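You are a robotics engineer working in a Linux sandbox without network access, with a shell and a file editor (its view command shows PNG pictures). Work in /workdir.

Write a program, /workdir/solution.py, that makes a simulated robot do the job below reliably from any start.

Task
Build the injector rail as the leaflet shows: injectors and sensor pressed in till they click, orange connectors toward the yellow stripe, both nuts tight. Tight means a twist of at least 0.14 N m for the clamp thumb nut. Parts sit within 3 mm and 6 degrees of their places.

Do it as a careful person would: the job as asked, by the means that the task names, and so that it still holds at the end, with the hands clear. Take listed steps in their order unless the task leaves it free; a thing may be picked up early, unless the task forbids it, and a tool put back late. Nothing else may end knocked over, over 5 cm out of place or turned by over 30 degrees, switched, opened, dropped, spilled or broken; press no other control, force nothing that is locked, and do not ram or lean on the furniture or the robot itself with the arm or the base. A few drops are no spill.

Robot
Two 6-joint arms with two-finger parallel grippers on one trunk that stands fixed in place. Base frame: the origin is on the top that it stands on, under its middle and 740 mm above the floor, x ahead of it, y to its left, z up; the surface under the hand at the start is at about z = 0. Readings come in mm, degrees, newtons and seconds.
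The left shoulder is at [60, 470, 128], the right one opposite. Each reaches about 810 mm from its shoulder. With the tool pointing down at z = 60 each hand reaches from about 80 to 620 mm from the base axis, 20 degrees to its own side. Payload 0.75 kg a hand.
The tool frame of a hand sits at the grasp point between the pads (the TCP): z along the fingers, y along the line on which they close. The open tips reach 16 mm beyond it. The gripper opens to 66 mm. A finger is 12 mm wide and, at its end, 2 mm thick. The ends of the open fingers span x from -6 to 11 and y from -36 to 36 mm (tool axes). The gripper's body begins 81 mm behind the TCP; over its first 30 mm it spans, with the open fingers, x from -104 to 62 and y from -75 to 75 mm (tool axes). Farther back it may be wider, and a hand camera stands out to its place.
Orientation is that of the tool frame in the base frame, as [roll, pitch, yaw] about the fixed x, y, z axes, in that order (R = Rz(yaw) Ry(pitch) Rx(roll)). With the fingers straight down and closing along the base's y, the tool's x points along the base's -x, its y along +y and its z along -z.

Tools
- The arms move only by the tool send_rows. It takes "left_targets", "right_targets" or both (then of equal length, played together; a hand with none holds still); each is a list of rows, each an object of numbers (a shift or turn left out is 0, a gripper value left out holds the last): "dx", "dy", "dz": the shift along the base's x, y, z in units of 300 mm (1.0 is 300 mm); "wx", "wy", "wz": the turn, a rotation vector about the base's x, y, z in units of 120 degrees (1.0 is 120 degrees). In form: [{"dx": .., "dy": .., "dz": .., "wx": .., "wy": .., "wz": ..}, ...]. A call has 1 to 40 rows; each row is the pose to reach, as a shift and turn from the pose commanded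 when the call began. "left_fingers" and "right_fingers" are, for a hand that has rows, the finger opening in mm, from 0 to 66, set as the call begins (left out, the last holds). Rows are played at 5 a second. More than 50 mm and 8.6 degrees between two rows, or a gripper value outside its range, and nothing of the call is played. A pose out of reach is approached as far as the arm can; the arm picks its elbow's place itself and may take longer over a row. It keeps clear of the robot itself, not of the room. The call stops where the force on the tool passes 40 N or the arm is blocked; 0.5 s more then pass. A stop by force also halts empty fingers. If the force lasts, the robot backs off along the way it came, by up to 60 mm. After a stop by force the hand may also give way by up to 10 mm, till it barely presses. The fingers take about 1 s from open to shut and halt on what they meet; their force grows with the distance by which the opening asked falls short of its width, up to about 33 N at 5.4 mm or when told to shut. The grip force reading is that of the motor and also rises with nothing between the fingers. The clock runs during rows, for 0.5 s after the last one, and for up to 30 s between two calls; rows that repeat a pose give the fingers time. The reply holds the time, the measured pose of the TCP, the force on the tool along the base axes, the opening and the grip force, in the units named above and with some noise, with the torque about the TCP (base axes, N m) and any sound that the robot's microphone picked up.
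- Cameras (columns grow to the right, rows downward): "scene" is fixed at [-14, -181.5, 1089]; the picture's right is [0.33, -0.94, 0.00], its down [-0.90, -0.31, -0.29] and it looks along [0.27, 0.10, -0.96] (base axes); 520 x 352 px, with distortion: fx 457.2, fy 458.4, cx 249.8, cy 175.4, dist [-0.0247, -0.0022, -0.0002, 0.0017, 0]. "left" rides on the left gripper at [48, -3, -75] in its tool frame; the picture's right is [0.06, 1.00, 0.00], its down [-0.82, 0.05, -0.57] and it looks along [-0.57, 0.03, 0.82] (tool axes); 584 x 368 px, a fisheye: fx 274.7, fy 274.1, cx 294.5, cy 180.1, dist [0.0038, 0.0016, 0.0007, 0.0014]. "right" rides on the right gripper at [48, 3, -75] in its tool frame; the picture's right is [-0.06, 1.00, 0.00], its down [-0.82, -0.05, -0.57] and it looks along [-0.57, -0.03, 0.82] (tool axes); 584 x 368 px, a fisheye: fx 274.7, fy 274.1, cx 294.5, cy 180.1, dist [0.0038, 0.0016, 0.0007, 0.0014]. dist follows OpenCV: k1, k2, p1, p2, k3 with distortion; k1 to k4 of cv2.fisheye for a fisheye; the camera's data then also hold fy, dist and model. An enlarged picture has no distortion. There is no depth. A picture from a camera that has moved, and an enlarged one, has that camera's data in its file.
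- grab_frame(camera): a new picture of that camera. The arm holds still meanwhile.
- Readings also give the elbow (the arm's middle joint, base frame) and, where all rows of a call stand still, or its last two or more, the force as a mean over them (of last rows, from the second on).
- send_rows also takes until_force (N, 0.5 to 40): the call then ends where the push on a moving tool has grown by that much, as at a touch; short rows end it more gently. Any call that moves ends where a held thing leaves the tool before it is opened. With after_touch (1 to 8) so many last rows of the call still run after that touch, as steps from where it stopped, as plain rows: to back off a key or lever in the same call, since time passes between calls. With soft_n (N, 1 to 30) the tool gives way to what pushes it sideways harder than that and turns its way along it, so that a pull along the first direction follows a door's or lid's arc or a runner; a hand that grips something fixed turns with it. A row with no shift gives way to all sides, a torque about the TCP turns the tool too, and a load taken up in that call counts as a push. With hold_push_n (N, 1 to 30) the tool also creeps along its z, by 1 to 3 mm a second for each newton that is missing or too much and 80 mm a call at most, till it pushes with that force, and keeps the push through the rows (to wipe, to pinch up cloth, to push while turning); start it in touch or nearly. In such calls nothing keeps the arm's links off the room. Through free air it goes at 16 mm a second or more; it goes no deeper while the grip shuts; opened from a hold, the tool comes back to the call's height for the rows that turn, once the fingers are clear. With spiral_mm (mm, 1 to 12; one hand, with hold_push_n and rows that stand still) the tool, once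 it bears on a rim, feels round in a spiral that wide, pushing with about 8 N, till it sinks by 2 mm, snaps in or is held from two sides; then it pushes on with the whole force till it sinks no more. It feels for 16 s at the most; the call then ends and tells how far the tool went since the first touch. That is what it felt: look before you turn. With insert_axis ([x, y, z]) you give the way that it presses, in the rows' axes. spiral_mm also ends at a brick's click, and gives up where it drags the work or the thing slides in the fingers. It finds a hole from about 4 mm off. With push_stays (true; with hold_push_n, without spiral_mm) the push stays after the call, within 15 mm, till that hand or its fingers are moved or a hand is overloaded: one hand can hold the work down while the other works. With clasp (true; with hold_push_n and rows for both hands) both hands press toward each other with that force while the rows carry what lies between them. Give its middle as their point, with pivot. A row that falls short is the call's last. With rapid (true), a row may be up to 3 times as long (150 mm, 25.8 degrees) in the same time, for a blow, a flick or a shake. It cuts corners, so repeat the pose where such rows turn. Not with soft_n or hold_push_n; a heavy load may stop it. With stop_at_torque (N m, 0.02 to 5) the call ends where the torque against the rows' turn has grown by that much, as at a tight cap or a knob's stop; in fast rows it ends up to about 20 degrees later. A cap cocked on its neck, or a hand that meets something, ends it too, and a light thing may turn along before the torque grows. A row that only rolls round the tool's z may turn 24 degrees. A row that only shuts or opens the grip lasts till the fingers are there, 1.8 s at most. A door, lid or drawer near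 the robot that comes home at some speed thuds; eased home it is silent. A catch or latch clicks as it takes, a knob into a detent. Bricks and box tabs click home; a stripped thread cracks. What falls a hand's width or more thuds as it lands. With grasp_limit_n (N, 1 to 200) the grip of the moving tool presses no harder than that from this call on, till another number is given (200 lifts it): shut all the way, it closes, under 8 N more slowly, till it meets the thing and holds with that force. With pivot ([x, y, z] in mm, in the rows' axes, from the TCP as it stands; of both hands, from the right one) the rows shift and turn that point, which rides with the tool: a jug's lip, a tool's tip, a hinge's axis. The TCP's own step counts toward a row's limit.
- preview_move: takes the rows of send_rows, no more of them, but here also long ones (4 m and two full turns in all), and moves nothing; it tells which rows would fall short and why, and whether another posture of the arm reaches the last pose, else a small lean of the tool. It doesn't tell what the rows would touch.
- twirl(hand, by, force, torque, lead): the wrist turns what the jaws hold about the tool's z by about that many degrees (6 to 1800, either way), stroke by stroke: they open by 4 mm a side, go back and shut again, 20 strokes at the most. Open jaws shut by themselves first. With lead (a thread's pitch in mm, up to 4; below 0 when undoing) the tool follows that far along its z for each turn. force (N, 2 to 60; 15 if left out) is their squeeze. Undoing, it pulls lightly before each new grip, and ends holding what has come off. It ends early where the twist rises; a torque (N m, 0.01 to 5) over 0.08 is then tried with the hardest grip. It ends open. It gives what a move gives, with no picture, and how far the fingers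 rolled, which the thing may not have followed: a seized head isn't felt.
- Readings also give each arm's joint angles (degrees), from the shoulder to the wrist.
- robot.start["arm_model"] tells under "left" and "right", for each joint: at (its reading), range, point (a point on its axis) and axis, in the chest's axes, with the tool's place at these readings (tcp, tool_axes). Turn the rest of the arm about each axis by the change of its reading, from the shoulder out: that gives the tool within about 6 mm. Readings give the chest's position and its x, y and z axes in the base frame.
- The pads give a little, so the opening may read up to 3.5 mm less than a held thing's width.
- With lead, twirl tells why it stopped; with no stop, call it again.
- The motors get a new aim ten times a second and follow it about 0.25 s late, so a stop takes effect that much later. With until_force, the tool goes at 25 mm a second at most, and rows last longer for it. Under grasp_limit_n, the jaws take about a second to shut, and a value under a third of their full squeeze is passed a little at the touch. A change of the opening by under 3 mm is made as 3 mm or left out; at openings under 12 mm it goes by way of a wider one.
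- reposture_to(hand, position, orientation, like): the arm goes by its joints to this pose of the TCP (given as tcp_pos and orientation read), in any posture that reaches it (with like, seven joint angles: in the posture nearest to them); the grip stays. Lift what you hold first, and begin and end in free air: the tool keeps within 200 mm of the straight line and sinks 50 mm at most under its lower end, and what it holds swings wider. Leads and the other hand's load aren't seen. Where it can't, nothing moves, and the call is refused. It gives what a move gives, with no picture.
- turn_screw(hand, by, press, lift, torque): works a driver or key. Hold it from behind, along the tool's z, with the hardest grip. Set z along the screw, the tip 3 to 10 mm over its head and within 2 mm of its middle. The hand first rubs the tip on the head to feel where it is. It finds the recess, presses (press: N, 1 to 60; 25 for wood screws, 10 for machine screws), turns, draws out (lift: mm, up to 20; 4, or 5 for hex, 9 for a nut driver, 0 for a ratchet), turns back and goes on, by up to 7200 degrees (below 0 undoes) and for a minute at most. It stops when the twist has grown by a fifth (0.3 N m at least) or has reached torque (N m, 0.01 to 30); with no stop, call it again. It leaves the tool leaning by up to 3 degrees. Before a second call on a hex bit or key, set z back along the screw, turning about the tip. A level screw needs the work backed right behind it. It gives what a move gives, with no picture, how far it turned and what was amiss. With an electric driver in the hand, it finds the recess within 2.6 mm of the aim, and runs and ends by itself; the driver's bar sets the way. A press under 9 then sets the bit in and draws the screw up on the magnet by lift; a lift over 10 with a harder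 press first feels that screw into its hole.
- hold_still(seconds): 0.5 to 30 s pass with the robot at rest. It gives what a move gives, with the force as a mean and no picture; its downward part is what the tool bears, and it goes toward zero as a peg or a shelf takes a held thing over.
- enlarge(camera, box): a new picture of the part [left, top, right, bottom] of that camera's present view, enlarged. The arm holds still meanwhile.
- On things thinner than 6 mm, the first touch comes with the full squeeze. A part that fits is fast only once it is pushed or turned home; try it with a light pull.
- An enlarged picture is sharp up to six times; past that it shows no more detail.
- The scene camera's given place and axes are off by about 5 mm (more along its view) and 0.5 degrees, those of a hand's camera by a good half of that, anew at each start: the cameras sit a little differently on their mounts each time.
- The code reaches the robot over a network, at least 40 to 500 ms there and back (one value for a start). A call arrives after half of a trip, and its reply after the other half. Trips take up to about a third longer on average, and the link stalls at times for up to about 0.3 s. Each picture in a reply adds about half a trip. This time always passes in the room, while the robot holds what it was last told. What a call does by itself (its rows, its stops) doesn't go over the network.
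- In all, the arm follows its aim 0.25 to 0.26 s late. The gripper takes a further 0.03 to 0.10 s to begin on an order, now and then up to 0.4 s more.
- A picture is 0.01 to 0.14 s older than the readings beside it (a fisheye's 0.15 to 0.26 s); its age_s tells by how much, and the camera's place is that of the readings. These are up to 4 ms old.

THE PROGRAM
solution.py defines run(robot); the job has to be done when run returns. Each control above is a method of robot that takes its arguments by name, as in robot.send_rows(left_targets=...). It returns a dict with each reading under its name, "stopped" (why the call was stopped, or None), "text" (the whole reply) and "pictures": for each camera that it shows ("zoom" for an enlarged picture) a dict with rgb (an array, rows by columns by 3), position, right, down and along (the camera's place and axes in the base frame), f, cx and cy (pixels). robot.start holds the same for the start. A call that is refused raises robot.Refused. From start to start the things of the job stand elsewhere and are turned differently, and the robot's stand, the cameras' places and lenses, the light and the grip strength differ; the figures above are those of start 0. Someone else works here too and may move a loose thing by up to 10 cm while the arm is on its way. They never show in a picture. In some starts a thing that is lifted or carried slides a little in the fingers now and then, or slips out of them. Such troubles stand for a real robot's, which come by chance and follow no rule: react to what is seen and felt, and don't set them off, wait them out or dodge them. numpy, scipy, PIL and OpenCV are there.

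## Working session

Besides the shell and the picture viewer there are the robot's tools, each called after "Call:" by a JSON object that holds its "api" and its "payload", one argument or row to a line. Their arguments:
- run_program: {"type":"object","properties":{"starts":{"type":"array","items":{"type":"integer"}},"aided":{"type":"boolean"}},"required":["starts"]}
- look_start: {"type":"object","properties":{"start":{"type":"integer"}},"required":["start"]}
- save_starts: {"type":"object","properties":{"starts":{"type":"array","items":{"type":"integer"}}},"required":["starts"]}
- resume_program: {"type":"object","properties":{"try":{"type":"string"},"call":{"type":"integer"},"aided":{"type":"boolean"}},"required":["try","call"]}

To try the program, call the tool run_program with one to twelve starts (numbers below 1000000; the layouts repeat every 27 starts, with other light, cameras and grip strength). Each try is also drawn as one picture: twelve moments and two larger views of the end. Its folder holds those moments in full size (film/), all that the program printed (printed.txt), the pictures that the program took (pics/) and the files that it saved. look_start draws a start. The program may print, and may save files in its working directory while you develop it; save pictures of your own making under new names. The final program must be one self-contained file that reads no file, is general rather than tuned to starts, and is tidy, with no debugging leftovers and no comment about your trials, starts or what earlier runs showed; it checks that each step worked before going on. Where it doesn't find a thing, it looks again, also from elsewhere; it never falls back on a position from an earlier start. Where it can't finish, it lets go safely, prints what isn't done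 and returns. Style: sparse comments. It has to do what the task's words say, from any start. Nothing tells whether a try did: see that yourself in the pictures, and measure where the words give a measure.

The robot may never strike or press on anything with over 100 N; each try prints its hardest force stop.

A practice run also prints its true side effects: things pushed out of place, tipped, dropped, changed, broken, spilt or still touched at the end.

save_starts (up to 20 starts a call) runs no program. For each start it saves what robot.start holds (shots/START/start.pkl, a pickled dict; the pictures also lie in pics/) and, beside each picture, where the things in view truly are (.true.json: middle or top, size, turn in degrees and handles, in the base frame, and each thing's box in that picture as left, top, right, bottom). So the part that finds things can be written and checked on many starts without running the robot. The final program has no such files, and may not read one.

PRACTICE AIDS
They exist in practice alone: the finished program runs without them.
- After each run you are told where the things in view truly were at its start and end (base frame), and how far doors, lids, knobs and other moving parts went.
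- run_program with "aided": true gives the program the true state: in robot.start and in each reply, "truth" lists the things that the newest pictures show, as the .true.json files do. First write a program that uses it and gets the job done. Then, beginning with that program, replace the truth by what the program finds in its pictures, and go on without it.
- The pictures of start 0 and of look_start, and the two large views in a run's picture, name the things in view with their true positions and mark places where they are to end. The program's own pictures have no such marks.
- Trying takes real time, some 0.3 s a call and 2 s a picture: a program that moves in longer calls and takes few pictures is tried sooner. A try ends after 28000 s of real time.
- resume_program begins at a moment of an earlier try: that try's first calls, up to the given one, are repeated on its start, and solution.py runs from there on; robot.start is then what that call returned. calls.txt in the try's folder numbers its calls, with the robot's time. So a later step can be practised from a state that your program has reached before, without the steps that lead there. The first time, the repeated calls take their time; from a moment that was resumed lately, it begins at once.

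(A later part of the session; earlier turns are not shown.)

```bash
cd /workdir; cat src/g_plan.py src/h_find.py
```

```text
# ---------------------------------------------------------------- choosing grasps

PAD = 3.3  # the middle of the fingertips along the tool's x
BITE = (PAD, 0, 12)  # where a held part swivels between the pads
# For each part: height of the grasp on its axis, how far the fingertips go past it, the opening to come with and to shut to, squeeze.
GRIPS = {'seal': (8, 3, 29, 14.5, 200), 'injector': (71.5, 4.5, 27, 0, 20), 'sensor': (30, 4.5, 32, 0, 20),
         'bar': (4, 1, 33, 0, 15), 'nut': (10, 6.5, 33, 0, 10)}
NOZZLE = 13


def upright(T):
    return T[2, 2] > .7


def inverted(T):
    return T[2, 2] < -.7


def turned(seat, step=15):
    return [seat @ spin(Z * a) for a in range(0, 360, step)]


def grasp_pose(kind, azimuth, lean, height):
    """The tool's pose in the part's frame."""
    depth, pad = GRIPS[kind][1], 0 if kind == 'nut' else PAD
    if kind in ('seal', 'bar', 'nut') and abs(lean) < 60:
        depth -= (8.3 - pad) * abs(np.sin(np.radians(lean)))
    return pose(downward(azimuth, lean), Z * height) @ shift(-pad, 0, depth - 16)


def grasps(kind, T, final):
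    """Grasps of a part that rests at T, each with how awkward it is; only final ones can take it to its place."""
    height, up = GRIPS[kind][0] - 2.5 * (kind == 'seal' and not final), heading(T[2, :2])
    if kind == 'bar':
        return [(shift(x, 0, 0) @ grasp_pose(kind, azimuth, lean, height), abs(lean) / 15 + abs(x) / 4)
                for azimuth in (0, 180) for lean in (0, -12, 12, -24, 24) + (-40, 40) * (not final) for x in (0,) + (-40, 40) * (not final)]
    if kind in TUMBLED and final and not upright(T):
        return []
    if kind == 'nut' and inverted(T):
        over = shift(0, 0, 18) @ spin(X * 180)
        return [(over @ G, cost) for G, cost in grasps(kind, T @ over, final)]
    if upright(T):
        level = [azimuth for azimuth in up + np.arange(0, 360, 15) if abs(T[2, :3] @ downward(azimuth)[:, 1]) < .1]
        most = {'nut': 0, 'seal': 24}.get(kind, 90) if final else 90
        return [(grasp_pose(kind, azimuth, lean, height), abs(lean) / 8 + (lean / 10) ** 2 * (final and kind == 'seal'))
                for azimuth in level for lean in (0, -12, 12, -24, 24, 40, -49) if abs(lean) <= most]
    if kind in TUMBLED:
        ways = [(0, lean, height) for lean in (40, 49, 70, 90, 115)]
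    else:
        heights = [height] + [NOZZLE] * (kind == 'injector' and not final)
        ways = list(itertools.product((0, -15, 15, -30, 30), (45, 52, 60, 70, 90) + (110, 130) * (not final), heights))
    return [(grasp_pose(kind, up + side + roll, lean * sign, at), abs(roll) / 12 + abs(lean - 45) / 20 + 3 * (sign < 0 and kind == 'injector') + 3 * (at != height))
            for side, sign in ((0, 1), (180, -1)) for roll, lean, at in ways]


class Planner(Mover):
    def __init__(self, robot):
        super().__init__(robot)
        self.tried = []
        blade = FINGER[::5] + 16 * Y
        self.hull = np.vstack([lattice(*PALM, 40), lattice((30, 63), (-10, 10), (-95, -66), 40), lattice((-105, -40), (-23, 23), (-140, -80), 70),
                               blade, blade * (1, -1, 1)])

    def strain(self, arm, poses, fine=False):
        """How near the arm is to its limits, its foot and the wall, at these poses and just over them; for fine work a bent elbow is steadier."""
        q = np.array([arm.solve(poses), arm.solve(shift(0, 0, 25) @ poses)])
        hand = self.hull @ poses[..., :3, :3].swapaxes(-1, -2) + poses[..., None, :3, 3] - arm.base[:3, 3] * (1, 1, 0)
        foot = np.hypot((np.hypot(hand[..., 0], hand[..., 1]) - 104).clip(0), (hand[..., 2] - 72).clip(0)).min(-1) - 8
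        spare = np.concatenate([np.minimum(q - LOWEST, HIGHEST - q).min(0), np.stack([foot, arm.elbow_room(q).min(0) - 22], -1)], -1)
        cost = (1 - spare / (10, 10, 14, 20, 12, 10, 14, 30)).clip(0) @ (2, 2, 2, 2, 2, 3, 5, 2) + (35 - q[0, ..., 4]).clip(0) / 8
        return np.where(spare.min(-1) < 0, np.inf, cost + fine * (68 - q[0, ..., 2]).clip(0) / 4)

    def staleness(self, poses):
        """How often such tool poses have been tried before."""
        return sum((norm(poses[..., :3, 3] - T[:3, 3], axis=-1) < 10) & ((poses[..., :3, :3] * T[:3, :3]).sum((-1, -2)) > 2.6) for T in self.tried)

    def crowding(self, T, opening, thing):
        """How near the open hand is to other things, at T and on its way there."""
        points = apply(T, hand_points(opening))
        if points[:, 2].min() < 1 + min(0, thing.bottom(thing.T)) or apply(T, HAND_BODY)[:, 2].min() < 9:
            return np.inf
        gap = clearance(np.vstack([points, points[::2] + 12 * Z, points[1::2] + 25 * Z]), self.others(thing), 10)
        return np.inf if gap < 1.5 else (10 - gap) / 3

    def carry(self, thing, T, targets, limit=np.inf, fine=False):
        """The best way to take a thing from T to one of the target poses: (cost, arm, grasp, target), or None."""
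        opening, targets, best, options = GRIPS[thing.kind][2], np.array(targets), None, []
        for G, cost in grasps(thing.kind, T, fine):
            for arm in self.arms:
                total = cost + self.strain(arm, T @ G) + self.strain(arm, targets @ G, fine) + self.staleness(T @ G) + self.staleness(targets @ G)
                options += [(total[k], arm, G, k) for k in np.flatnonzero(total < limit)]
        at_pick, weighed = {}, 0
        for total, arm, G, k in sorted(options, key=lambda o: o[0]):
            if total >= limit or (best and weighed > 60):
                break
            if id(G) not in at_pick:
                at_pick[id(G)] = self.crowding(T @ G, opening, thing)
            total += at_pick[id(G)]
            if total < limit:
                total += self.crowding(targets[k] @ G, opening - 3, thing)
                weighed += 1
            if total < limit:
                limit, best = total, (total, arm, G, targets[k])
        return best

    def free_spots(self, thing, goal):
        """Places on the table that both the arm nearest the thing and the arm nearest its goal reach, best first."""
        giver, taker = (min(self.arms, key=lambda arm: norm(arm.base[:3, 3] - p)) for p in (thing.middle, goal))
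        spots, out = [], []
        for x, y in itertools.product(range(120, 500, 25), range(-400, 401, 25)):
            away = {arm: norm(arm.base[:2, 3] - (x, y)) for arm in self.arms}
            farthest = max(away[giver], away[taker], 480)
            if farthest < 580 and min(away.values()) > 260:
                gap = clearance(ring(thing.radius * .7, 8, x, y, 12), self.others(thing), 70)
                if gap > 22:
                    spots.append((farthest / 15 - gap / 10 + norm(thing.middle[:2] - (x, y)) / 400, x, y))
        for _, x, y in sorted(spots):
            if all(np.hypot(x - u, y - v) > 60 for u, v in out):
                out.append((x, y))
        return out[:10]

    def relay(self, thing, targets, limit):
        """The best first leg to a free spot on the table from where a thing can go on to its targets, or None."""
        if limit < 2.5:
            return None
        round_one, spots = thing.kind in TUMBLED, self.free_spots(thing, targets[0, :3, 3])
        usual = max(RESTS.get(thing.kind, [np.eye(4)])[:2], key=lambda R: R[2, :3] @ thing.T[2, :3])
        best = None
        # A seal or nut that cannot be stood up at once is first laid on its side, facing a better way.
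        for rest in [usual] + TUMBLED.get(thing.kind, [])[:not upright(thing.T)]:
            direct = rest is usual
            rest = shift(*-apply(rest, thing.centre)[:2], 0) @ rest
            for count, (x, y) in enumerate(spots):
                for yaw in [0] if round_one and direct else range(0, 360, 30):
                    T = shift(x, y, 0) @ spin(Z * yaw) @ rest
                    second = self.carry(thing, T, targets if direct else turned(shift(x, y, 0), 30), limit, fine=direct)
                    first = second and self.carry(thing, thing.T, turned(T) if round_one else [T], (limit - second[0]) * 2)
                    if first:
                        limit, best = second[0] + first[0] / 2, first
                if best and count >= 2:
                    break
            if best:
                return best


# ---------------------------------------------------------------- finding and measuring

KINDS = ('long block', 'square block', 'bar', 'injector', 'sensor', 'nut', 'seal')
STATIONS = [(290, 110), (120, 170), (260, 400), (440, 370), (450, 130), (70, 10), (330, 560), (130, 320), (560, 250), (200, 250), (340, -30)]


def resting(kind, T, give=1):
    """The spread of a thing's pose where it rests; with more give, it may be propped up."""
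    if kind == 'bar':
        return spread_along(T, (6, 6, .4 * give, .3, .5 * give, 6))
    if kind in RESTS and abs(T[2, 2]) < .7:
        return spread_along(turn(Z * heading(T[:3, 2])), (6, 6, .3 * give, 4 if kind == 'injector' else .1, .6 * give, 6))
    return spread_along(np.eye(3), (6, 6, .4 * give, .5 * give, .5 * give, .1 if kind in ('seal', 'nut', 'sensor') else 6))


def levelled(thing, T):
    """The nearest pose in which a thing stands straight or lies flat."""
    axis = T[:3, 2]
    S = nudge(T, np.r_[0, 0, 0, angles(swing(axis, axis * (Z if abs(axis[2]) > .7 else X + Y)))], thing.centre)
    return shift(0, 0, thing.bottom(T) - thing.bottom(S)) @ S


def tumbles(thing, T, level, arm):
    """The other ways in which a seal or a nut may rest where it is."""
    homeward = heading(arm.base[:3, 3] - T[:3, 3])
    ways = [spin(Z * (homeward + yaw)) @ TUMBLED[thing.kind][0] for yaw in range(-75, 90 if thing.kind == 'seal' else 270, 30)]
    ways += RESTS[thing.kind] + TUMBLED[thing.kind][1:]
    return [shift(*(apply(T, thing.centre) - apply(S, thing.centre))[:2], level) @ S for S in ways if between(S[:3, 2], T[:3, 2]) > 10]


class Finder(Planner):
    def __init__(self, robot):
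        super().__init__(robot)
        self.rail, self.cal, self.surveyed = None, None, False
        self.fitted = {}  # the parts' seats on the rail, by kind and place

    def vacant(self, kind):
        return [x for x in PLACES[kind] if (kind, x) not in self.fitted]

    def lacking(self, kind):
        return len(self.of(kind)) < (len(self.vacant(kind)) if kind in PLACES else 1)

    def state(self, arm, tag, T=None, point=(0, 0, 0)): #dev
        log(f'  t{arm.reply["time_s"]:.0f}', tag, '' if T is None else difference(arm.tool, T, point), 'F', arm.force, 'open', arm.opening, arm.reply[arm.side + '_finger_force'], says(arm)) #dev

    def show(self, arm, tag, shape, picture, fit, guess): #dev
        n = dump(tag, picture, [(shape, fit.T)], [(fingers(arm.opening), arm.tool)]) #dev
        log(f'  #{n}', tag, '%.2f' % fit.score, fit.count, difference(fit.T, guess, fit.centre), *['%s %.1f' % kv for kv in getattr(fit, 'shares', {}).items()]) #dev

    def screens(self, arm, thing):
        out = [(fingers(arm.opening), arm.tool)]
        if arm.held not in (None, thing):
            out.append((arm.held.shape, arm.tool @ arm.hold))
        if thing is not self.rail:
            out.append((self.rail.shape, self.rail.T))
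        return out

    def overlook(self, arm, point, distance=400, lowest=300):
        """Takes the camera to where it looks down on a point, clear of the fingers; false if it cannot."""
        options = []
        for yaw, pitch, roll in itertools.product(range(0, 360, 20), range(-25, 66, 10), (0, -20, 20)):
            T = arm.view(point, distance, downward(yaw, pitch, roll), 15)
            T = shift(0, 0, max(0, lowest - T[2, 3])) @ T
            slant = between(apply(T, arm.mount()[:3, 3]) - point, Z)
            options.append((self.strain(arm, T) + (slant / 15) ** 2 + norm(arm.solve(T) - arm.q) / 90, T))
        for cost, T in sorted(options, key=lambda o: o[0])[:40]:
            if cost < np.inf and self.room(arm, arm.solve(T)) >= 25:
                self.go(arm, T)
                if not arm.held and arm.opening < 60:
                    arm.grip(66, rows=3)
                return True
        return False

    def nearest_arm(self, point):
        return min(self.arms, key=lambda arm: norm(arm.base[:3, 3] - point) + 60 * arm.parked)

    def tour(self, near=None):
        """Takes the hands over the table, first round a point if one is given, and yields the arm at each stop."""
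        stops = [] if near is None else [(self.nearest_arm(near), near * (1, 1, 0) + d) for d in np.vstack([0 * Z, ring(110, 0, n=3)])]
        for stations in (STATIONS[:5], STATIONS[5:]):
            stops += [(arm, np.array([x, y * arm.sign, 0.])) for arm in sorted(self.arms, key=lambda a: a.parked) for x, y in stations]
        for arm, point in stops:
            if self.overlook(arm, point):
                yield arm

    def scene(self):
        return Picture(self.robot.grab_frame(camera='scene')['pictures']['scene'])

    def get_bearings(self):
        """Finds the leaflet and the rail, calibrates the arms on the rail, and then finds the rest."""
        for arm in self.arms:
            self.park(arm)
        for picture in itertools.chain([self.scene()], (arm.look() for arm in self.tour())):
            for kind in ('leaflet', 'rail'):
                found = [] if self.of(kind) else spot(kind, [View(picture, self.of('leaflet'))])
                log(kind, [('%.2f' % s, T[:2, 3], heading(T[:3, 0])) for s, T in found[:2]], dump('start', picture)) #dev
                if found and found[0][0] > .82:
                    self.things.append(Thing(kind, found[0][1]))
            if self.of('leaflet') and self.of('rail'):
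                break
        if not self.of('rail'):
            raise Trouble('the rail is not to be seen')
        self.rail = self.of('rail')[0]
        self.cal = Calibration(self.arms, self.rail)
        for arm in self.arms:
            self.calibrate(arm)
        pictures = []
        for arm in self.tour():
            pictures.append(self.scan(arm, KINDS))
            if len(pictures) >= 10 and not any(map(self.lacking, KINDS)):
                break
        for leaflet in self.of('leaflet'):
            found = spot('leaflet', [View(picture) for picture in pictures], near=leaflet.T)
            log('leaflet', [('%.2f' % s, T[:2, 3], heading(T[:3, 0])) for s, T in found[:2]]) #dev
            if found and found[0][0] > .85:
                leaflet.T = found[0][1]
        self.place_wall()
        self.surveyed = True

    def calibrate(self, arm):
        """Finds the arm's errors from the sight of its fingertips, and of the rail from several sides."""
        picture = arm.look(apply(arm.tool, (0, 0, 5)), 110)
        T = arm.tool
        for reach in (8, 1.5):
            fit = Fit(fingers(arm.opening, True), T, picture, reach=reach, spread=(4, 4, 4, .3, .3, .3))
            T = fit.T
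        if fit.score > .4:
            self.cal.update(arm, picture, fit, True)
        log(arm.side, 'fingers', fit.score, arm.error[9:]) #dev
        known = False
        for yaw, pitch, roll, distance in ((0, 15, 0, 330), (0, -15, 0, 230), (70, 10, -20, 250), (140, 25, 0, 230), (-70, 10, 20, 250), (-140, 25, 0, 230)):
            point = apply(self.rail.T, (15, 0, 20))
            outward = (point - arm.base[:3, 3]) * (1, 1, 0)
            for back in range(0, 300, 20):
                T = shift(*-back * unit(outward)) @ arm.view(point, distance, downward(heading(outward) + yaw, pitch, roll))
                T[2, 3] = max(T[2, 3], 135)
                if arm.reaches(T, 4) and self.room(arm, arm.solve(T)) >= 25:
                    self.go(arm, T)
                    known = (known and self.fix_rail(arm, self.rail.T, 0)) or self.spot_rail(arm)
                    break
        log(arm.error, self.cal.x[30:]) #dev

    def fix_rail(self, arm, guess, play=1.):
        """Fits the whole rail near a guess and learns from it; false if it is not there."""
        picture = arm.look(apply(guess, (15, 0, 30)), 340)

        def fitted(T):
            for reach in (16, 2.5):
                fit = Fit(self.rail.shape, T, picture, self.screens(arm, self.rail), reach, (15, 15, 15, 4, 4, 4), slack=.5)
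                T = fit.T
            return fit

        fit = fitted(guess)
        # The ports repeat, so a fit may be one port off.
        for step in (-40, 40):
            while .3 < fit.score < .93 and (other := fitted(fit.T @ shift(step, 0, 0))).score > fit.score + .03:
                log('  ALIAS', fit.score, other.score) #dev
                fit = other
        self.show(arm, 'whole rail', self.rail.shape, picture, fit, self.rail.T) #dev
        if fit.score > .55:
            self.cal.follow(arm, picture, fit, play)
        return fit.score > .55

    def spot_rail(self, arm):
        found = spot('rail', [View(arm.look(), self.of('leaflet'))])
        return any(self.fix_rail(arm, T) for score, T in found[:2] if score > .45)

    def find_rail(self):
        """Looks for the rail anew, and gives the arm that sees it."""
        for arm in self.tour(self.rail.middle):
            if self.fix_rail(arm, self.rail.T, 9) or self.spot_rail(arm):
                for thing in self.things:
                    if thing.seat is not None:
                        thing.T = self.rail.T @ thing.seat
                return arm
        raise Trouble('the rail is not to be seen')

    def sight_rail(self, arm, point, learn=False, guess=None, spread=(2, 2, 1.2, .4, .4, .6), size=200):
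        """The rail as this arm's camera sees it round one of its points; where too little of it shows, as it was last known."""
        guess = self.rail.T if guess is None else guess
        picture = arm.look(apply(guess, point), size)
        for reach in (4, 9):
            fit = Fit(self.rail.shape, guess, picture, self.screens(arm, self.rail), reach, spread, point, .5)
            self.show(arm, 'rail', self.rail.shape, picture, fit, guess) #dev
            if fit.score > .55:
                break
        else:
            if fit.count > 70 and fit.score < .4:
                raise Trouble('the rail is not where it was')
            fit.T, fit.spread = guess, spread
        if learn and fit.score > .6:
            self.cal.follow(arm, picture, fit)
            fit.T = arm.tool @ arm.mount() @ inv(picture.pose) @ fit.T
        return fit

    def identify(self, arm, thing, guesses, reach):
        """The best fit of a resting thing, from guesses, in a close picture; it may turn out to have tumbled or to be propped up."""
        kind, middle, level = thing.kind, apply(guesses[0], thing.centre), thing.bottom(guesses[0])
        picture = arm.look(middle, 2 * thing.radius + 2 * reach + 24)
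        screens, sight = self.screens(arm, thing), picture.pose[:3, 3] - middle
        close = norm(sight) < 220

        def best_of(poses, reach, give=1):
            slack = .8 if kind == 'nut' and not close else .25
            return max((Fit(thing.shape, T, picture, screens, reach, resting(kind, T, give), slack=slack) for T in poses), key=lambda f: f.score)

        best = best_of([levelled(thing, T) for T in guesses], reach)
        if kind in TUMBLED and .15 < best.score < .85:
            # From straight above, a nut looks the same either way up.
            other = best_of([T for T in tumbles(thing, best.T, level, arm) if T[2, 2] * best.T[2, 2] > -.5 or between(sight, Z) > 18], 6)
            log('     plain %.2f tumbled %.2f' % (best.score, other.score), other.T[:3, 2]) #dev
            best = other if other.score > best.score + .05 else best
        if kind in GRIPS:
            for tilts, enough in (([0 * Z], .55 if kind == 'seal' else .9), (ring(14, 0, n=4), {'seal': .65, 'bar': 0}.get(kind, .8) * (best.score > .3))):
                if best.score < enough:
                    tilted = [nudge(best.T, np.r_[0, 0, norm(a) / 5, a], thing.centre) for a in tilts]
                    propped = best_of(tilted + guesses[:1], min(reach, 6), 12)
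                    log('     flat %.2f propped %.2f' % (best.score, propped.score), difference(propped.T, best.T, thing.centre)) #dev
                    best = propped if propped.score > best.score + .1 else best
            # Size tells depth poorly: what seems sunk into its support is nearer along the line of sight.
            top = ground(apply(best.T, thing.centre), self.of('rail', 'long block', 'square block', 'bar'))
            best.T = shift(*sight / sight[2] * max(0, top * (level > top - 4) - 2 * close - thing.bottom(best.T))) @ best.T
        self.show(arm, thing.kind, thing.shape, picture, best, guesses[0]) #dev
        return best

    def scan(self, arm, kinds):
        """Adds the things that this camera sees well and that are not known yet; gives its wide picture."""
        picture = arm.look()
        dump('wide', picture) #dev
        view, eye = View(picture, self.of('leaflet')), picture.pose[:3, 3]
        for kind in filter(self.lacking, kinds):
            small = kind in RESTS
            found = spot(kind, [view], self.of('rail', 'long block', 'square block', 'bar') * small)
            guesses = [(T, apply(T, LOOKS[kind][0][1].mean(0))) for score, T in found if score > (.55 if small else .8)]
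            while guesses and self.lacking(kind):
                first = guesses[0][1]
                same = [between(key - eye, first - eye) < 2 for _, key in guesses]
                group = [T for (T, key), alike in zip(guesses, same) if alike and not self.covered(key, eye, kind)]
                guesses = [g for g, alike in zip(guesses, same) if not alike]
                if group and between(eye - first, Z) < 38:
                    thing = Thing(kind, group[0])
                    fit = self.identify(arm, thing, group, 6)
                    # The rail's own edges can pass for a good share of a part's.
                    if fit.score > (.84 if kind in ('nut', 'bar') and self.rail.distance(apply(fit.T, thing.cloud)) < 3 else .6):
                        thing.T = fit.T
                        self.things.append(thing)
                        log('FOUND', kind, thing.middle, thing.T[:3, 2]) #dev
        return picture

    def covered(self, point, eye, kind):
        """Whether what shows at a point is a thing that is known already."""
        return any(hidden(apply(inv(t.T), [point]), apply(inv(t.T), eye), t.shape, 9 if t.kind == kind else 2)[0] for t in self.things)

    def search(self, kind, near=None):
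        """Looks till one more thing of a kind is found."""
        known = len(self.of(kind))
        for count, arm in enumerate(self.tour(near)):
            self.scan(arm, [kind])
            if len(self.of(kind)) > known or (known and count >= 3):
                return
        raise Trouble('no %s is to be seen' % kind)

    def check_hold(self, arm):
        """Measures how the thing sits in the fingers, between whose pads it can only slide and swivel."""
        thing, shape = arm.held, arm.held.shape
        if not arm.gripping:
            raise Trouble('the %s is not in the fingers' % thing.kind)
        if thing.kind == 'seal':
            squash = inv(arm.hold) @ np.diag([1, min(1, (arm.opening + 1) / 18), 1, 1]) @ arm.hold
            shape = [Solid(apply(squash, s.points), s.colour) for s in shape]
        T, grasp = arm.tool @ arm.hold, apply(inv(arm.hold), BITE)
        picture, screens = arm.look(apply(T, thing.centre), 2 * thing.radius + 30), self.screens(arm, thing)
        fit = Fit(shape, T, picture, screens, 3, spread_along(arm.tool, (1, .3, .5, .15, .15, .2)), grasp)
        swivels = [nudge(fit.T, np.r_[0, 0, 0, arm.tool[:3, 1] * a], grasp) for a in ((0, -12, 12) if fit.score < .65 else (0,))]
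        loose = spread_along(arm.tool, (2, .3, .7, .15, 6, .2) if thing.kind == 'seal' and fit.score > .6 else (4, .3, 4, .15, 6, .2))
        slid = max((Fit(shape, S, picture, screens, 8, loose, grasp) for S in swivels), key=lambda f: f.score)
        log('     firm %.2f slid %.2f' % (fit.score, slid.score), difference(inv(arm.tool) @ slid.T, arm.hold, grasp)) #dev
        fit = slid if slid.score > fit.score + .08 else fit
        self.show(arm, 'hold', shape, picture, fit, T) #dev
        if fit.score < .4:
            raise Trouble('the %s sits badly in the fingers' % thing.kind)
        arm.hold = inv(arm.tool) @ fit.T
```

```bash
cd /workdir; sed -n 1,290p src/i_job.py
```

```text
# ---------------------------------------------------------------- handling the parts

# Heights on the rail: fast in place, standing there loosely, and at the port's mouth.
SEAT = {'seal': 29.5, 'injector': 12.3, 'sensor': 21.5, 'bar': SHOULDER, 'nut': SHOULDER + 8}
LOOSE = dict(SEAT, injector=14.3, sensor=23.5, nut=STUD_TOP - 2)
MOUTH = {'injector': 40.5, 'sensor': RAIL_TOP}
PECKS = ((0, 0), (1.2, 0), (-1.2, 0), (0, 1.2), (0, -1.2))


class Handler(Finder):
    def __init__(self, robot):
        super().__init__(robot)
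        self.last_seen = {}
        self.shaken = 0  # mishaps since the last step that worked

    def lose(self, thing, place=None):
        self.things.remove(thing)
        self.last_seen[thing.kind] = thing.middle if place is None else place

    def pick(self, arm, thing, G):
        """Takes a thing by the grasp G; false if it did not lie as planned."""
        width, shut, force = GRIPS[thing.kind][2:]
        planned = thing.T
        arm.grip(width)
        self.go(arm, shift(0, 0, 25) @ planned @ G)
        fit = self.identify(arm, thing, [planned], 12)
        if fit.score < .5:
            log('  GONE') #dev
            self.lose(thing)
            return False
        change = difference(fit.T, planned, thing.centre)
        for other in self.of(*KINDS):
            if other.distance(thing.middle[None], 70) < 70:
                other.T = shift(*change[:2], 0) @ other.T
        thing.T, T = fit.T, fit.T @ G
        if norm(change[:3]) > 12 or norm(change[3:]) > 10 or not arm.reaches(T) or self.crowding(T, width, thing) == np.inf:
            log('  replan', change) #dev
            return False
        arm.line(shift(0, 0, 15) @ T)
        if self.identify(arm, thing, [thing.T], 3).score < .45:
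            log('  GONE late') #dev
            self.lose(thing)
            return False
        arm.line(T, 5)
        arm.settle(T, across=1, along=.8)
        self.state(arm, 'at', T) #dev
        if norm(difference(T, arm.tool)[:3]) > 4:
            raise Trouble('the hand does not get to the ' + thing.kind)
        arm.grip(shut, force, 6)
        self.state(arm, 'gripped', T) #dev
        arm.held, arm.hold, arm.taken_at = thing, inv(arm.tool) @ thing.T, T
        bite, axis = apply(G, BITE), arm.hold[:3, 2]
        arm.hold = nudge(arm.hold, np.r_[0, -apply(arm.hold, bite)[1], 0, angles(swing(axis, axis * (1, 0, 1)))], bite)
        arm.line(shift(0, 0, 25) @ T)
        self.check_hold(arm)
        return True

    def let_go(self, arm, away=25 * Z):
        thing = arm.held
        thing.T = arm.tool @ arm.hold
        arm.push(0)
        arm.held = None
        arm.grip(GRIPS[thing.kind][2] - 3, rows=3)
        arm.line(shift(*away) @ arm.tool)

    def lay_down(self, arm, T):
        """Sets the held thing down with the tool near T, as low as both can go."""
        thing = arm.held
        lowest = min(thing.bottom(T @ arm.hold), apply(T, hand_points(arm.opening))[:, 2].min() - 1)
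        T = shift(0, 0, max(0, -lowest)) @ T
        self.go(arm, shift(0, 0, 20) @ T)
        arm.settle(T, across=5, along=1, tilt=2)
        self.state(arm, 'laid', T) #dev
        self.let_go(arm)

    def choose(self, kind, targets):
        """Which thing to take next, one astray on the rail first, and how: (thing, plan, whether that is only a first leg)."""
        if kind in self.last_seen or not self.of(kind):
            self.search(kind, self.last_seen.pop(kind, None))
        plans = [(self.carry(thing, thing.T, targets, fine=True), thing) for thing in self.of(kind)]
        for plan, thing in sorted(plans, key=lambda p: (self.rail.distance(p[1].cloud) > 6, p[0][0] if p[0] else np.inf)):
            relay = self.relay(thing, targets, plan[0] - 3 if plan else np.inf)
            if relay or plan:
                return thing, relay or plan, bool(relay)
        for thing in self.of(kind):
            self.lose(thing)
        raise Trouble('there is no way to carry the ' + kind)

    def fetch(self, kind, height, step=15):
        """Takes a thing so that it can go to a vacant place, by way of the table if need be; gives the arm, the thing and its pose there."""
        for _ in range(10):
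            strays = [thing for thing in self.of(*PLACES) if thing.kind != kind or len(self.of(kind)) > 1]
            x = max(self.vacant(kind), key=lambda x: clearance(apply(self.rail.T, [(x, 0, height)]), strays, 20))
            thing, (cost, arm, G, target), relay = self.choose(kind, self.rail.T @ np.array(turned(shift(x, 0, height), step)))
            log('plan', thing.kind, 'relay' if relay else 'direct', arm.side, '%.1f' % cost, thing.middle, arm.solve(thing.T @ G), (thing.T @ G)[:3, 2], '->', target[:3, 3], arm.solve(target @ G), (target @ G)[:3, 2]) #dev
            seat = inv(self.rail.T) @ target
            self.tried.append(thing.T @ G)
            if self.pick(arm, thing, G):
                self.tried.append(target @ G)
                if not relay:
                    return arm, thing, seat
                self.lay_down(arm, target @ inv(arm.hold))
                thing.T = target
        raise Trouble('could not get hold of the ' + kind)

    def bring(self, arm, place):
        """Carries the held thing to a place on the rail, making sure of the rail from above, and measures it in the fingers."""
        if norm(difference(self.rail.T @ place @ inv(arm.hold), arm.tool)) > 45:
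            above = arm.solve(self.rail.T @ place @ inv(arm.hold))
            self.go(arm, arm.tool_at(self.raised(arm, above, arm.tool_at(above)[2, 3] + max(10, 105 - place[2, 3]))[-1]))
            self.sight_rail(arm, place[:3, 3] * (1, 1, 0) + RAIL_TOP * Z, learn=True, size=300)
        T = self.rail.T @ place @ inv(arm.hold)
        arm.line(T) if norm(difference(T, arm.tool)) < 45 else self.go(arm, T)
        self.check_hold(arm)

    def poise(self, arm, rail, entry, lift):
        """The tool pose from which a dip by lift takes the held thing to its entry pose on the rail."""
        T = rail @ entry @ inv(arm.hold)
        if not arm.reaches(T, -1):
            raise Trouble('out of reach')
        return arm.tool_at(arm.dipped(arm.solve(T), -lift, arm.hold[:3, 3]))

    def align(self, arm, entry, lift, across):
        """Poises the held thing before its entry pose, as the camera sees it and the rail."""
        self.bring(arm, shift(0, 0, 14) @ entry)
        tip = arm.hold[:3, 3]
        for looks in range(6):
            rail = self.sight_rail(arm, entry[:3, 3], learn=looks == 0).T
            T = self.poise(arm, rail, entry, lift)
            self.state(arm, 'align', T, tip) #dev
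            if arm.settle(T, tip, 1.3 * across, 1.3, 1.3, tries=0):
                break
            arm.settle(T, tip, across, 1, 1)
        return rail

    def lower(self, arm, rail, goal):
        """Dips the held thing to a height on the rail, or till it bears on something; gives what is left to go."""
        def left():
            return (inv(rail) @ arm.tool @ arm.hold)[2, 3] - goal

        arm.dip(left(), arm.hold[:3, 3])
        for more in (0, 1, 2):
            self.state(arm, 'lower %.1f' % left()) #dev
            if left() < 1 or (more and arm.force[2] > 3):
                break
            arm.dip(left() + 1 + more, arm.hold[:3, 3], relax=False)
        return left()

    def measure(self, arm, thing, guesses, rail, spread, reach=3., least=.45):
        """The pose of a thing that stands on the rail."""
        picture = arm.look(apply(guesses[0], thing.centre), 2 * thing.radius + 30)
        screens = [(fingers(arm.opening), arm.tool), (self.rail.shape, rail)]
        fit = max((Fit(thing.shape, T, picture, screens, reach, spread, slack=.35) for T in guesses), key=lambda f: f.score)
        self.show(arm, 'set ' + thing.kind, thing.shape, picture, fit, guesses[0]) #dev
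        if fit.score < least:
            raise Missing('the %s is not where it was put' % thing.kind)
        return fit.T

    def examine(self, arm, thing, guesses, spread, reach=3., first=False):
        """Measures a thing from guesses in the rail's frame; gives its pose there, and the rail's. One missed at first sight is lost."""
        rail = self.sight_rail(arm, guesses[0][:3, 3], learn=first).T
        try:
            return inv(rail) @ self.measure(arm, thing, rail @ np.array(guesses), rail, spread, reach), rail
        except Missing:
            if first:
                self.lose(thing)
            raise

    def put(self, thing, seat):
        thing.seat, thing.T = seat, self.rail.T @ seat

    def standing(self, kind):
        """The thing of a kind that has been stood on the rail but is not fast yet, if there is one."""
        return next((thing for thing in self.of(kind) if thing.seat is not None), None)

    def review(self, arm):
        """Looks whether a lost part has ended up in one of its places."""
        for kind, x in [(kind, x) for kind in self.last_seen for x in self.vacant(kind)]:
            if kind in self.last_seen:
                thing, rail = Thing(kind, np.eye(4)), self.rail.T
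                seats = np.array(turned(shift(x, 0, LOOSE[kind]), 30 if kind == 'injector' else 360))
                with suppress(Missing):
                    found = inv(rail) @ self.measure(arm, thing, rail @ seats, rail, (1, 1, 1, 1, 1, 9 if kind == 'injector' else .1), 2, .65)
                    self.put(thing, seats[0] @ spin(Z * heading(found[:3, 0]) * (kind == 'injector')))
                    self.things.append(thing)
                    del self.last_seen[kind]
                    log('ADOPTED', kind, x) #dev

    def check_seals(self, arm):
        """Looks at the seals that no injector holds yet; one that is in doubt has to be seen to again."""
        for x in self.vacant('injector'):
            if ('seal', x) in self.fitted:
                thing = Thing('seal', np.eye(4))
                self.put(thing, self.fitted.pop(('seal', x)))
                self.things.append(thing)
                self.reshape()
                with suppress(Missing):
                    self.measure(arm, thing, [thing.T], self.rail.T, (1, 1, .5, 1, 1, .1), 2, .6)
                    self.mount(thing, thing.seat)

    def mount(self, thing, seat):
        self.things.remove(thing)
        self.fitted[thing.kind, round(seat[0, 3])] = seat
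        self.reshape()

    def reshape(self):
        """Makes the fitted parts a part of the rail's shape, less the holes that they cover."""
        shape = SHAPES['rail']
        for (kind, x), seat in self.fitted.items():
            shape = [s for s in shape if s.planes is not None or abs(s.points[:, 0].mean() - x) > 1]
            shape += [Solid(apply(seat, s.points), s.colour) for s in SHAPES[kind]]
        self.rail.shape = shape

    def sweep(self, arm, q, opening, thing):
        """The angles between which the last joint can turn, from posture q, without the hand meeting anything."""
        def free(angle):
            points = apply(arm.tool_at(q + ROLL_JOINT * (angle - q[5])), hand_points(opening))
            return clearance(points[points[:, 2] > 110], self.others(thing), 10) > 8

        low, high = q[5], q[5]
        while low > LOWEST[5] + 5 and free(max(low - 10, LOWEST[5] + 5)):
            low = max(low - 10, LOWEST[5] + 5)
        while high < HIGHEST[5] - 5 and free(min(high + 10, HIGHEST[5] - 5)):
            high = min(high + 10, HIGHEST[5] - 5)
        return low, high

    def overhand(self, thing, poses, height, opening):
        """Takes a hand over a thing, coaxial, so that it can turn it through these poses; gives the arm and the grasp."""
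        best = np.inf, None, None
        for arm, azimuth in itertools.product(self.arms, range(0, 360, 10)):
            G = pose(downward(azimuth), Z * (height + 16))
            tools = np.array(poses) @ G
            cost = self.strain(arm, tools, True).max() + arm.parked + 2.5 * (thing.kind == 'injector') * (1 - G[1, 0])
            if cost < best[0]:
                cost += max(self.crowding(T, opening, thing) for T in tools)
            if cost < best[0] and len(poses) > 1:
                low, high = self.sweep(arm, arm.solve(tools[0]), opening, thing)
                cost += 0 if low <= arm.solve(tools[1])[5] <= high else 20
            if cost < best[0]:
                best = cost, arm, G
        _, arm, G = best
        if not arm:
            raise Trouble('cannot reach over the ' + thing.kind)
        arm.grip(opening)
        self.go(arm, shift(0, 0, 28) @ poses[0] @ G)
        return arm, G

    def recover(self):
        """Frees the hands after a mishap; what they still hold goes back to where it was taken."""
        for arm in self.arms:
            thing, place = arm.held, arm.tool[:3, 3]
            if thing:
                with suppress(Trouble):
                    arm.grip(*GRIPS[thing.kind][3:], 6)
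                    if arm.gripping:
                        self.lay_down(arm, shift(0, 0, 1) @ arm.taken_at)
                        place = thing.middle
                self.lose(thing, place)
                arm.held = None
            if not arm.parked:
                arm.grip(min(66, max(arm.opening + 8, 24)), rows=3)
                arm.drive(self.raised(arm, arm.q, 130))


# ---------------------------------------------------------------- the job


class Job(Handler):
    def put_seal(self):
        thing = self.standing('seal')
        if thing:
            arm, _ = self.overhand(thing, [thing.T], 13, 26)
        else:
            arm, thing, seat = self.fetch('seal', RAIL_TOP)
            rail = self.align(arm, shift(0, 0, -1) @ seat, 3.5, .45)
            self.lower(arm, rail, SEAT['seal'])
            self.state(arm, 'down', rail @ seat @ inv(arm.hold), arm.hold[:3, 3]) #dev
            self.let_go(arm)
            self.put(thing, shift(0, 0, SEAT['seal'] - RAIL_TOP) @ seat)
        seat = thing.seat
        cocked = [nudge(seat, np.r_[0, 0, 2, 25 * a], thing.centre) for a in ring(1, 0, n=6)]
        found, rail = self.examine(arm, thing, [seat] + cocked, (1.5, 1.5, 1.5, 10, 10, .1), 2.5, first=True)
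        thing.T, thing.seat = rail @ found, None
        miss = difference(found, seat, thing.centre)
        log('SEAL', miss, tr(arm, 'seal', thing.middle)) #dev
        if between(found[:3, 2], Z) > 12 or norm(miss[:3]) > 3:
            raise Trouble('the seal does not sit in its port')
        self.mount(thing, seat)

    def stand(self, kind):
```

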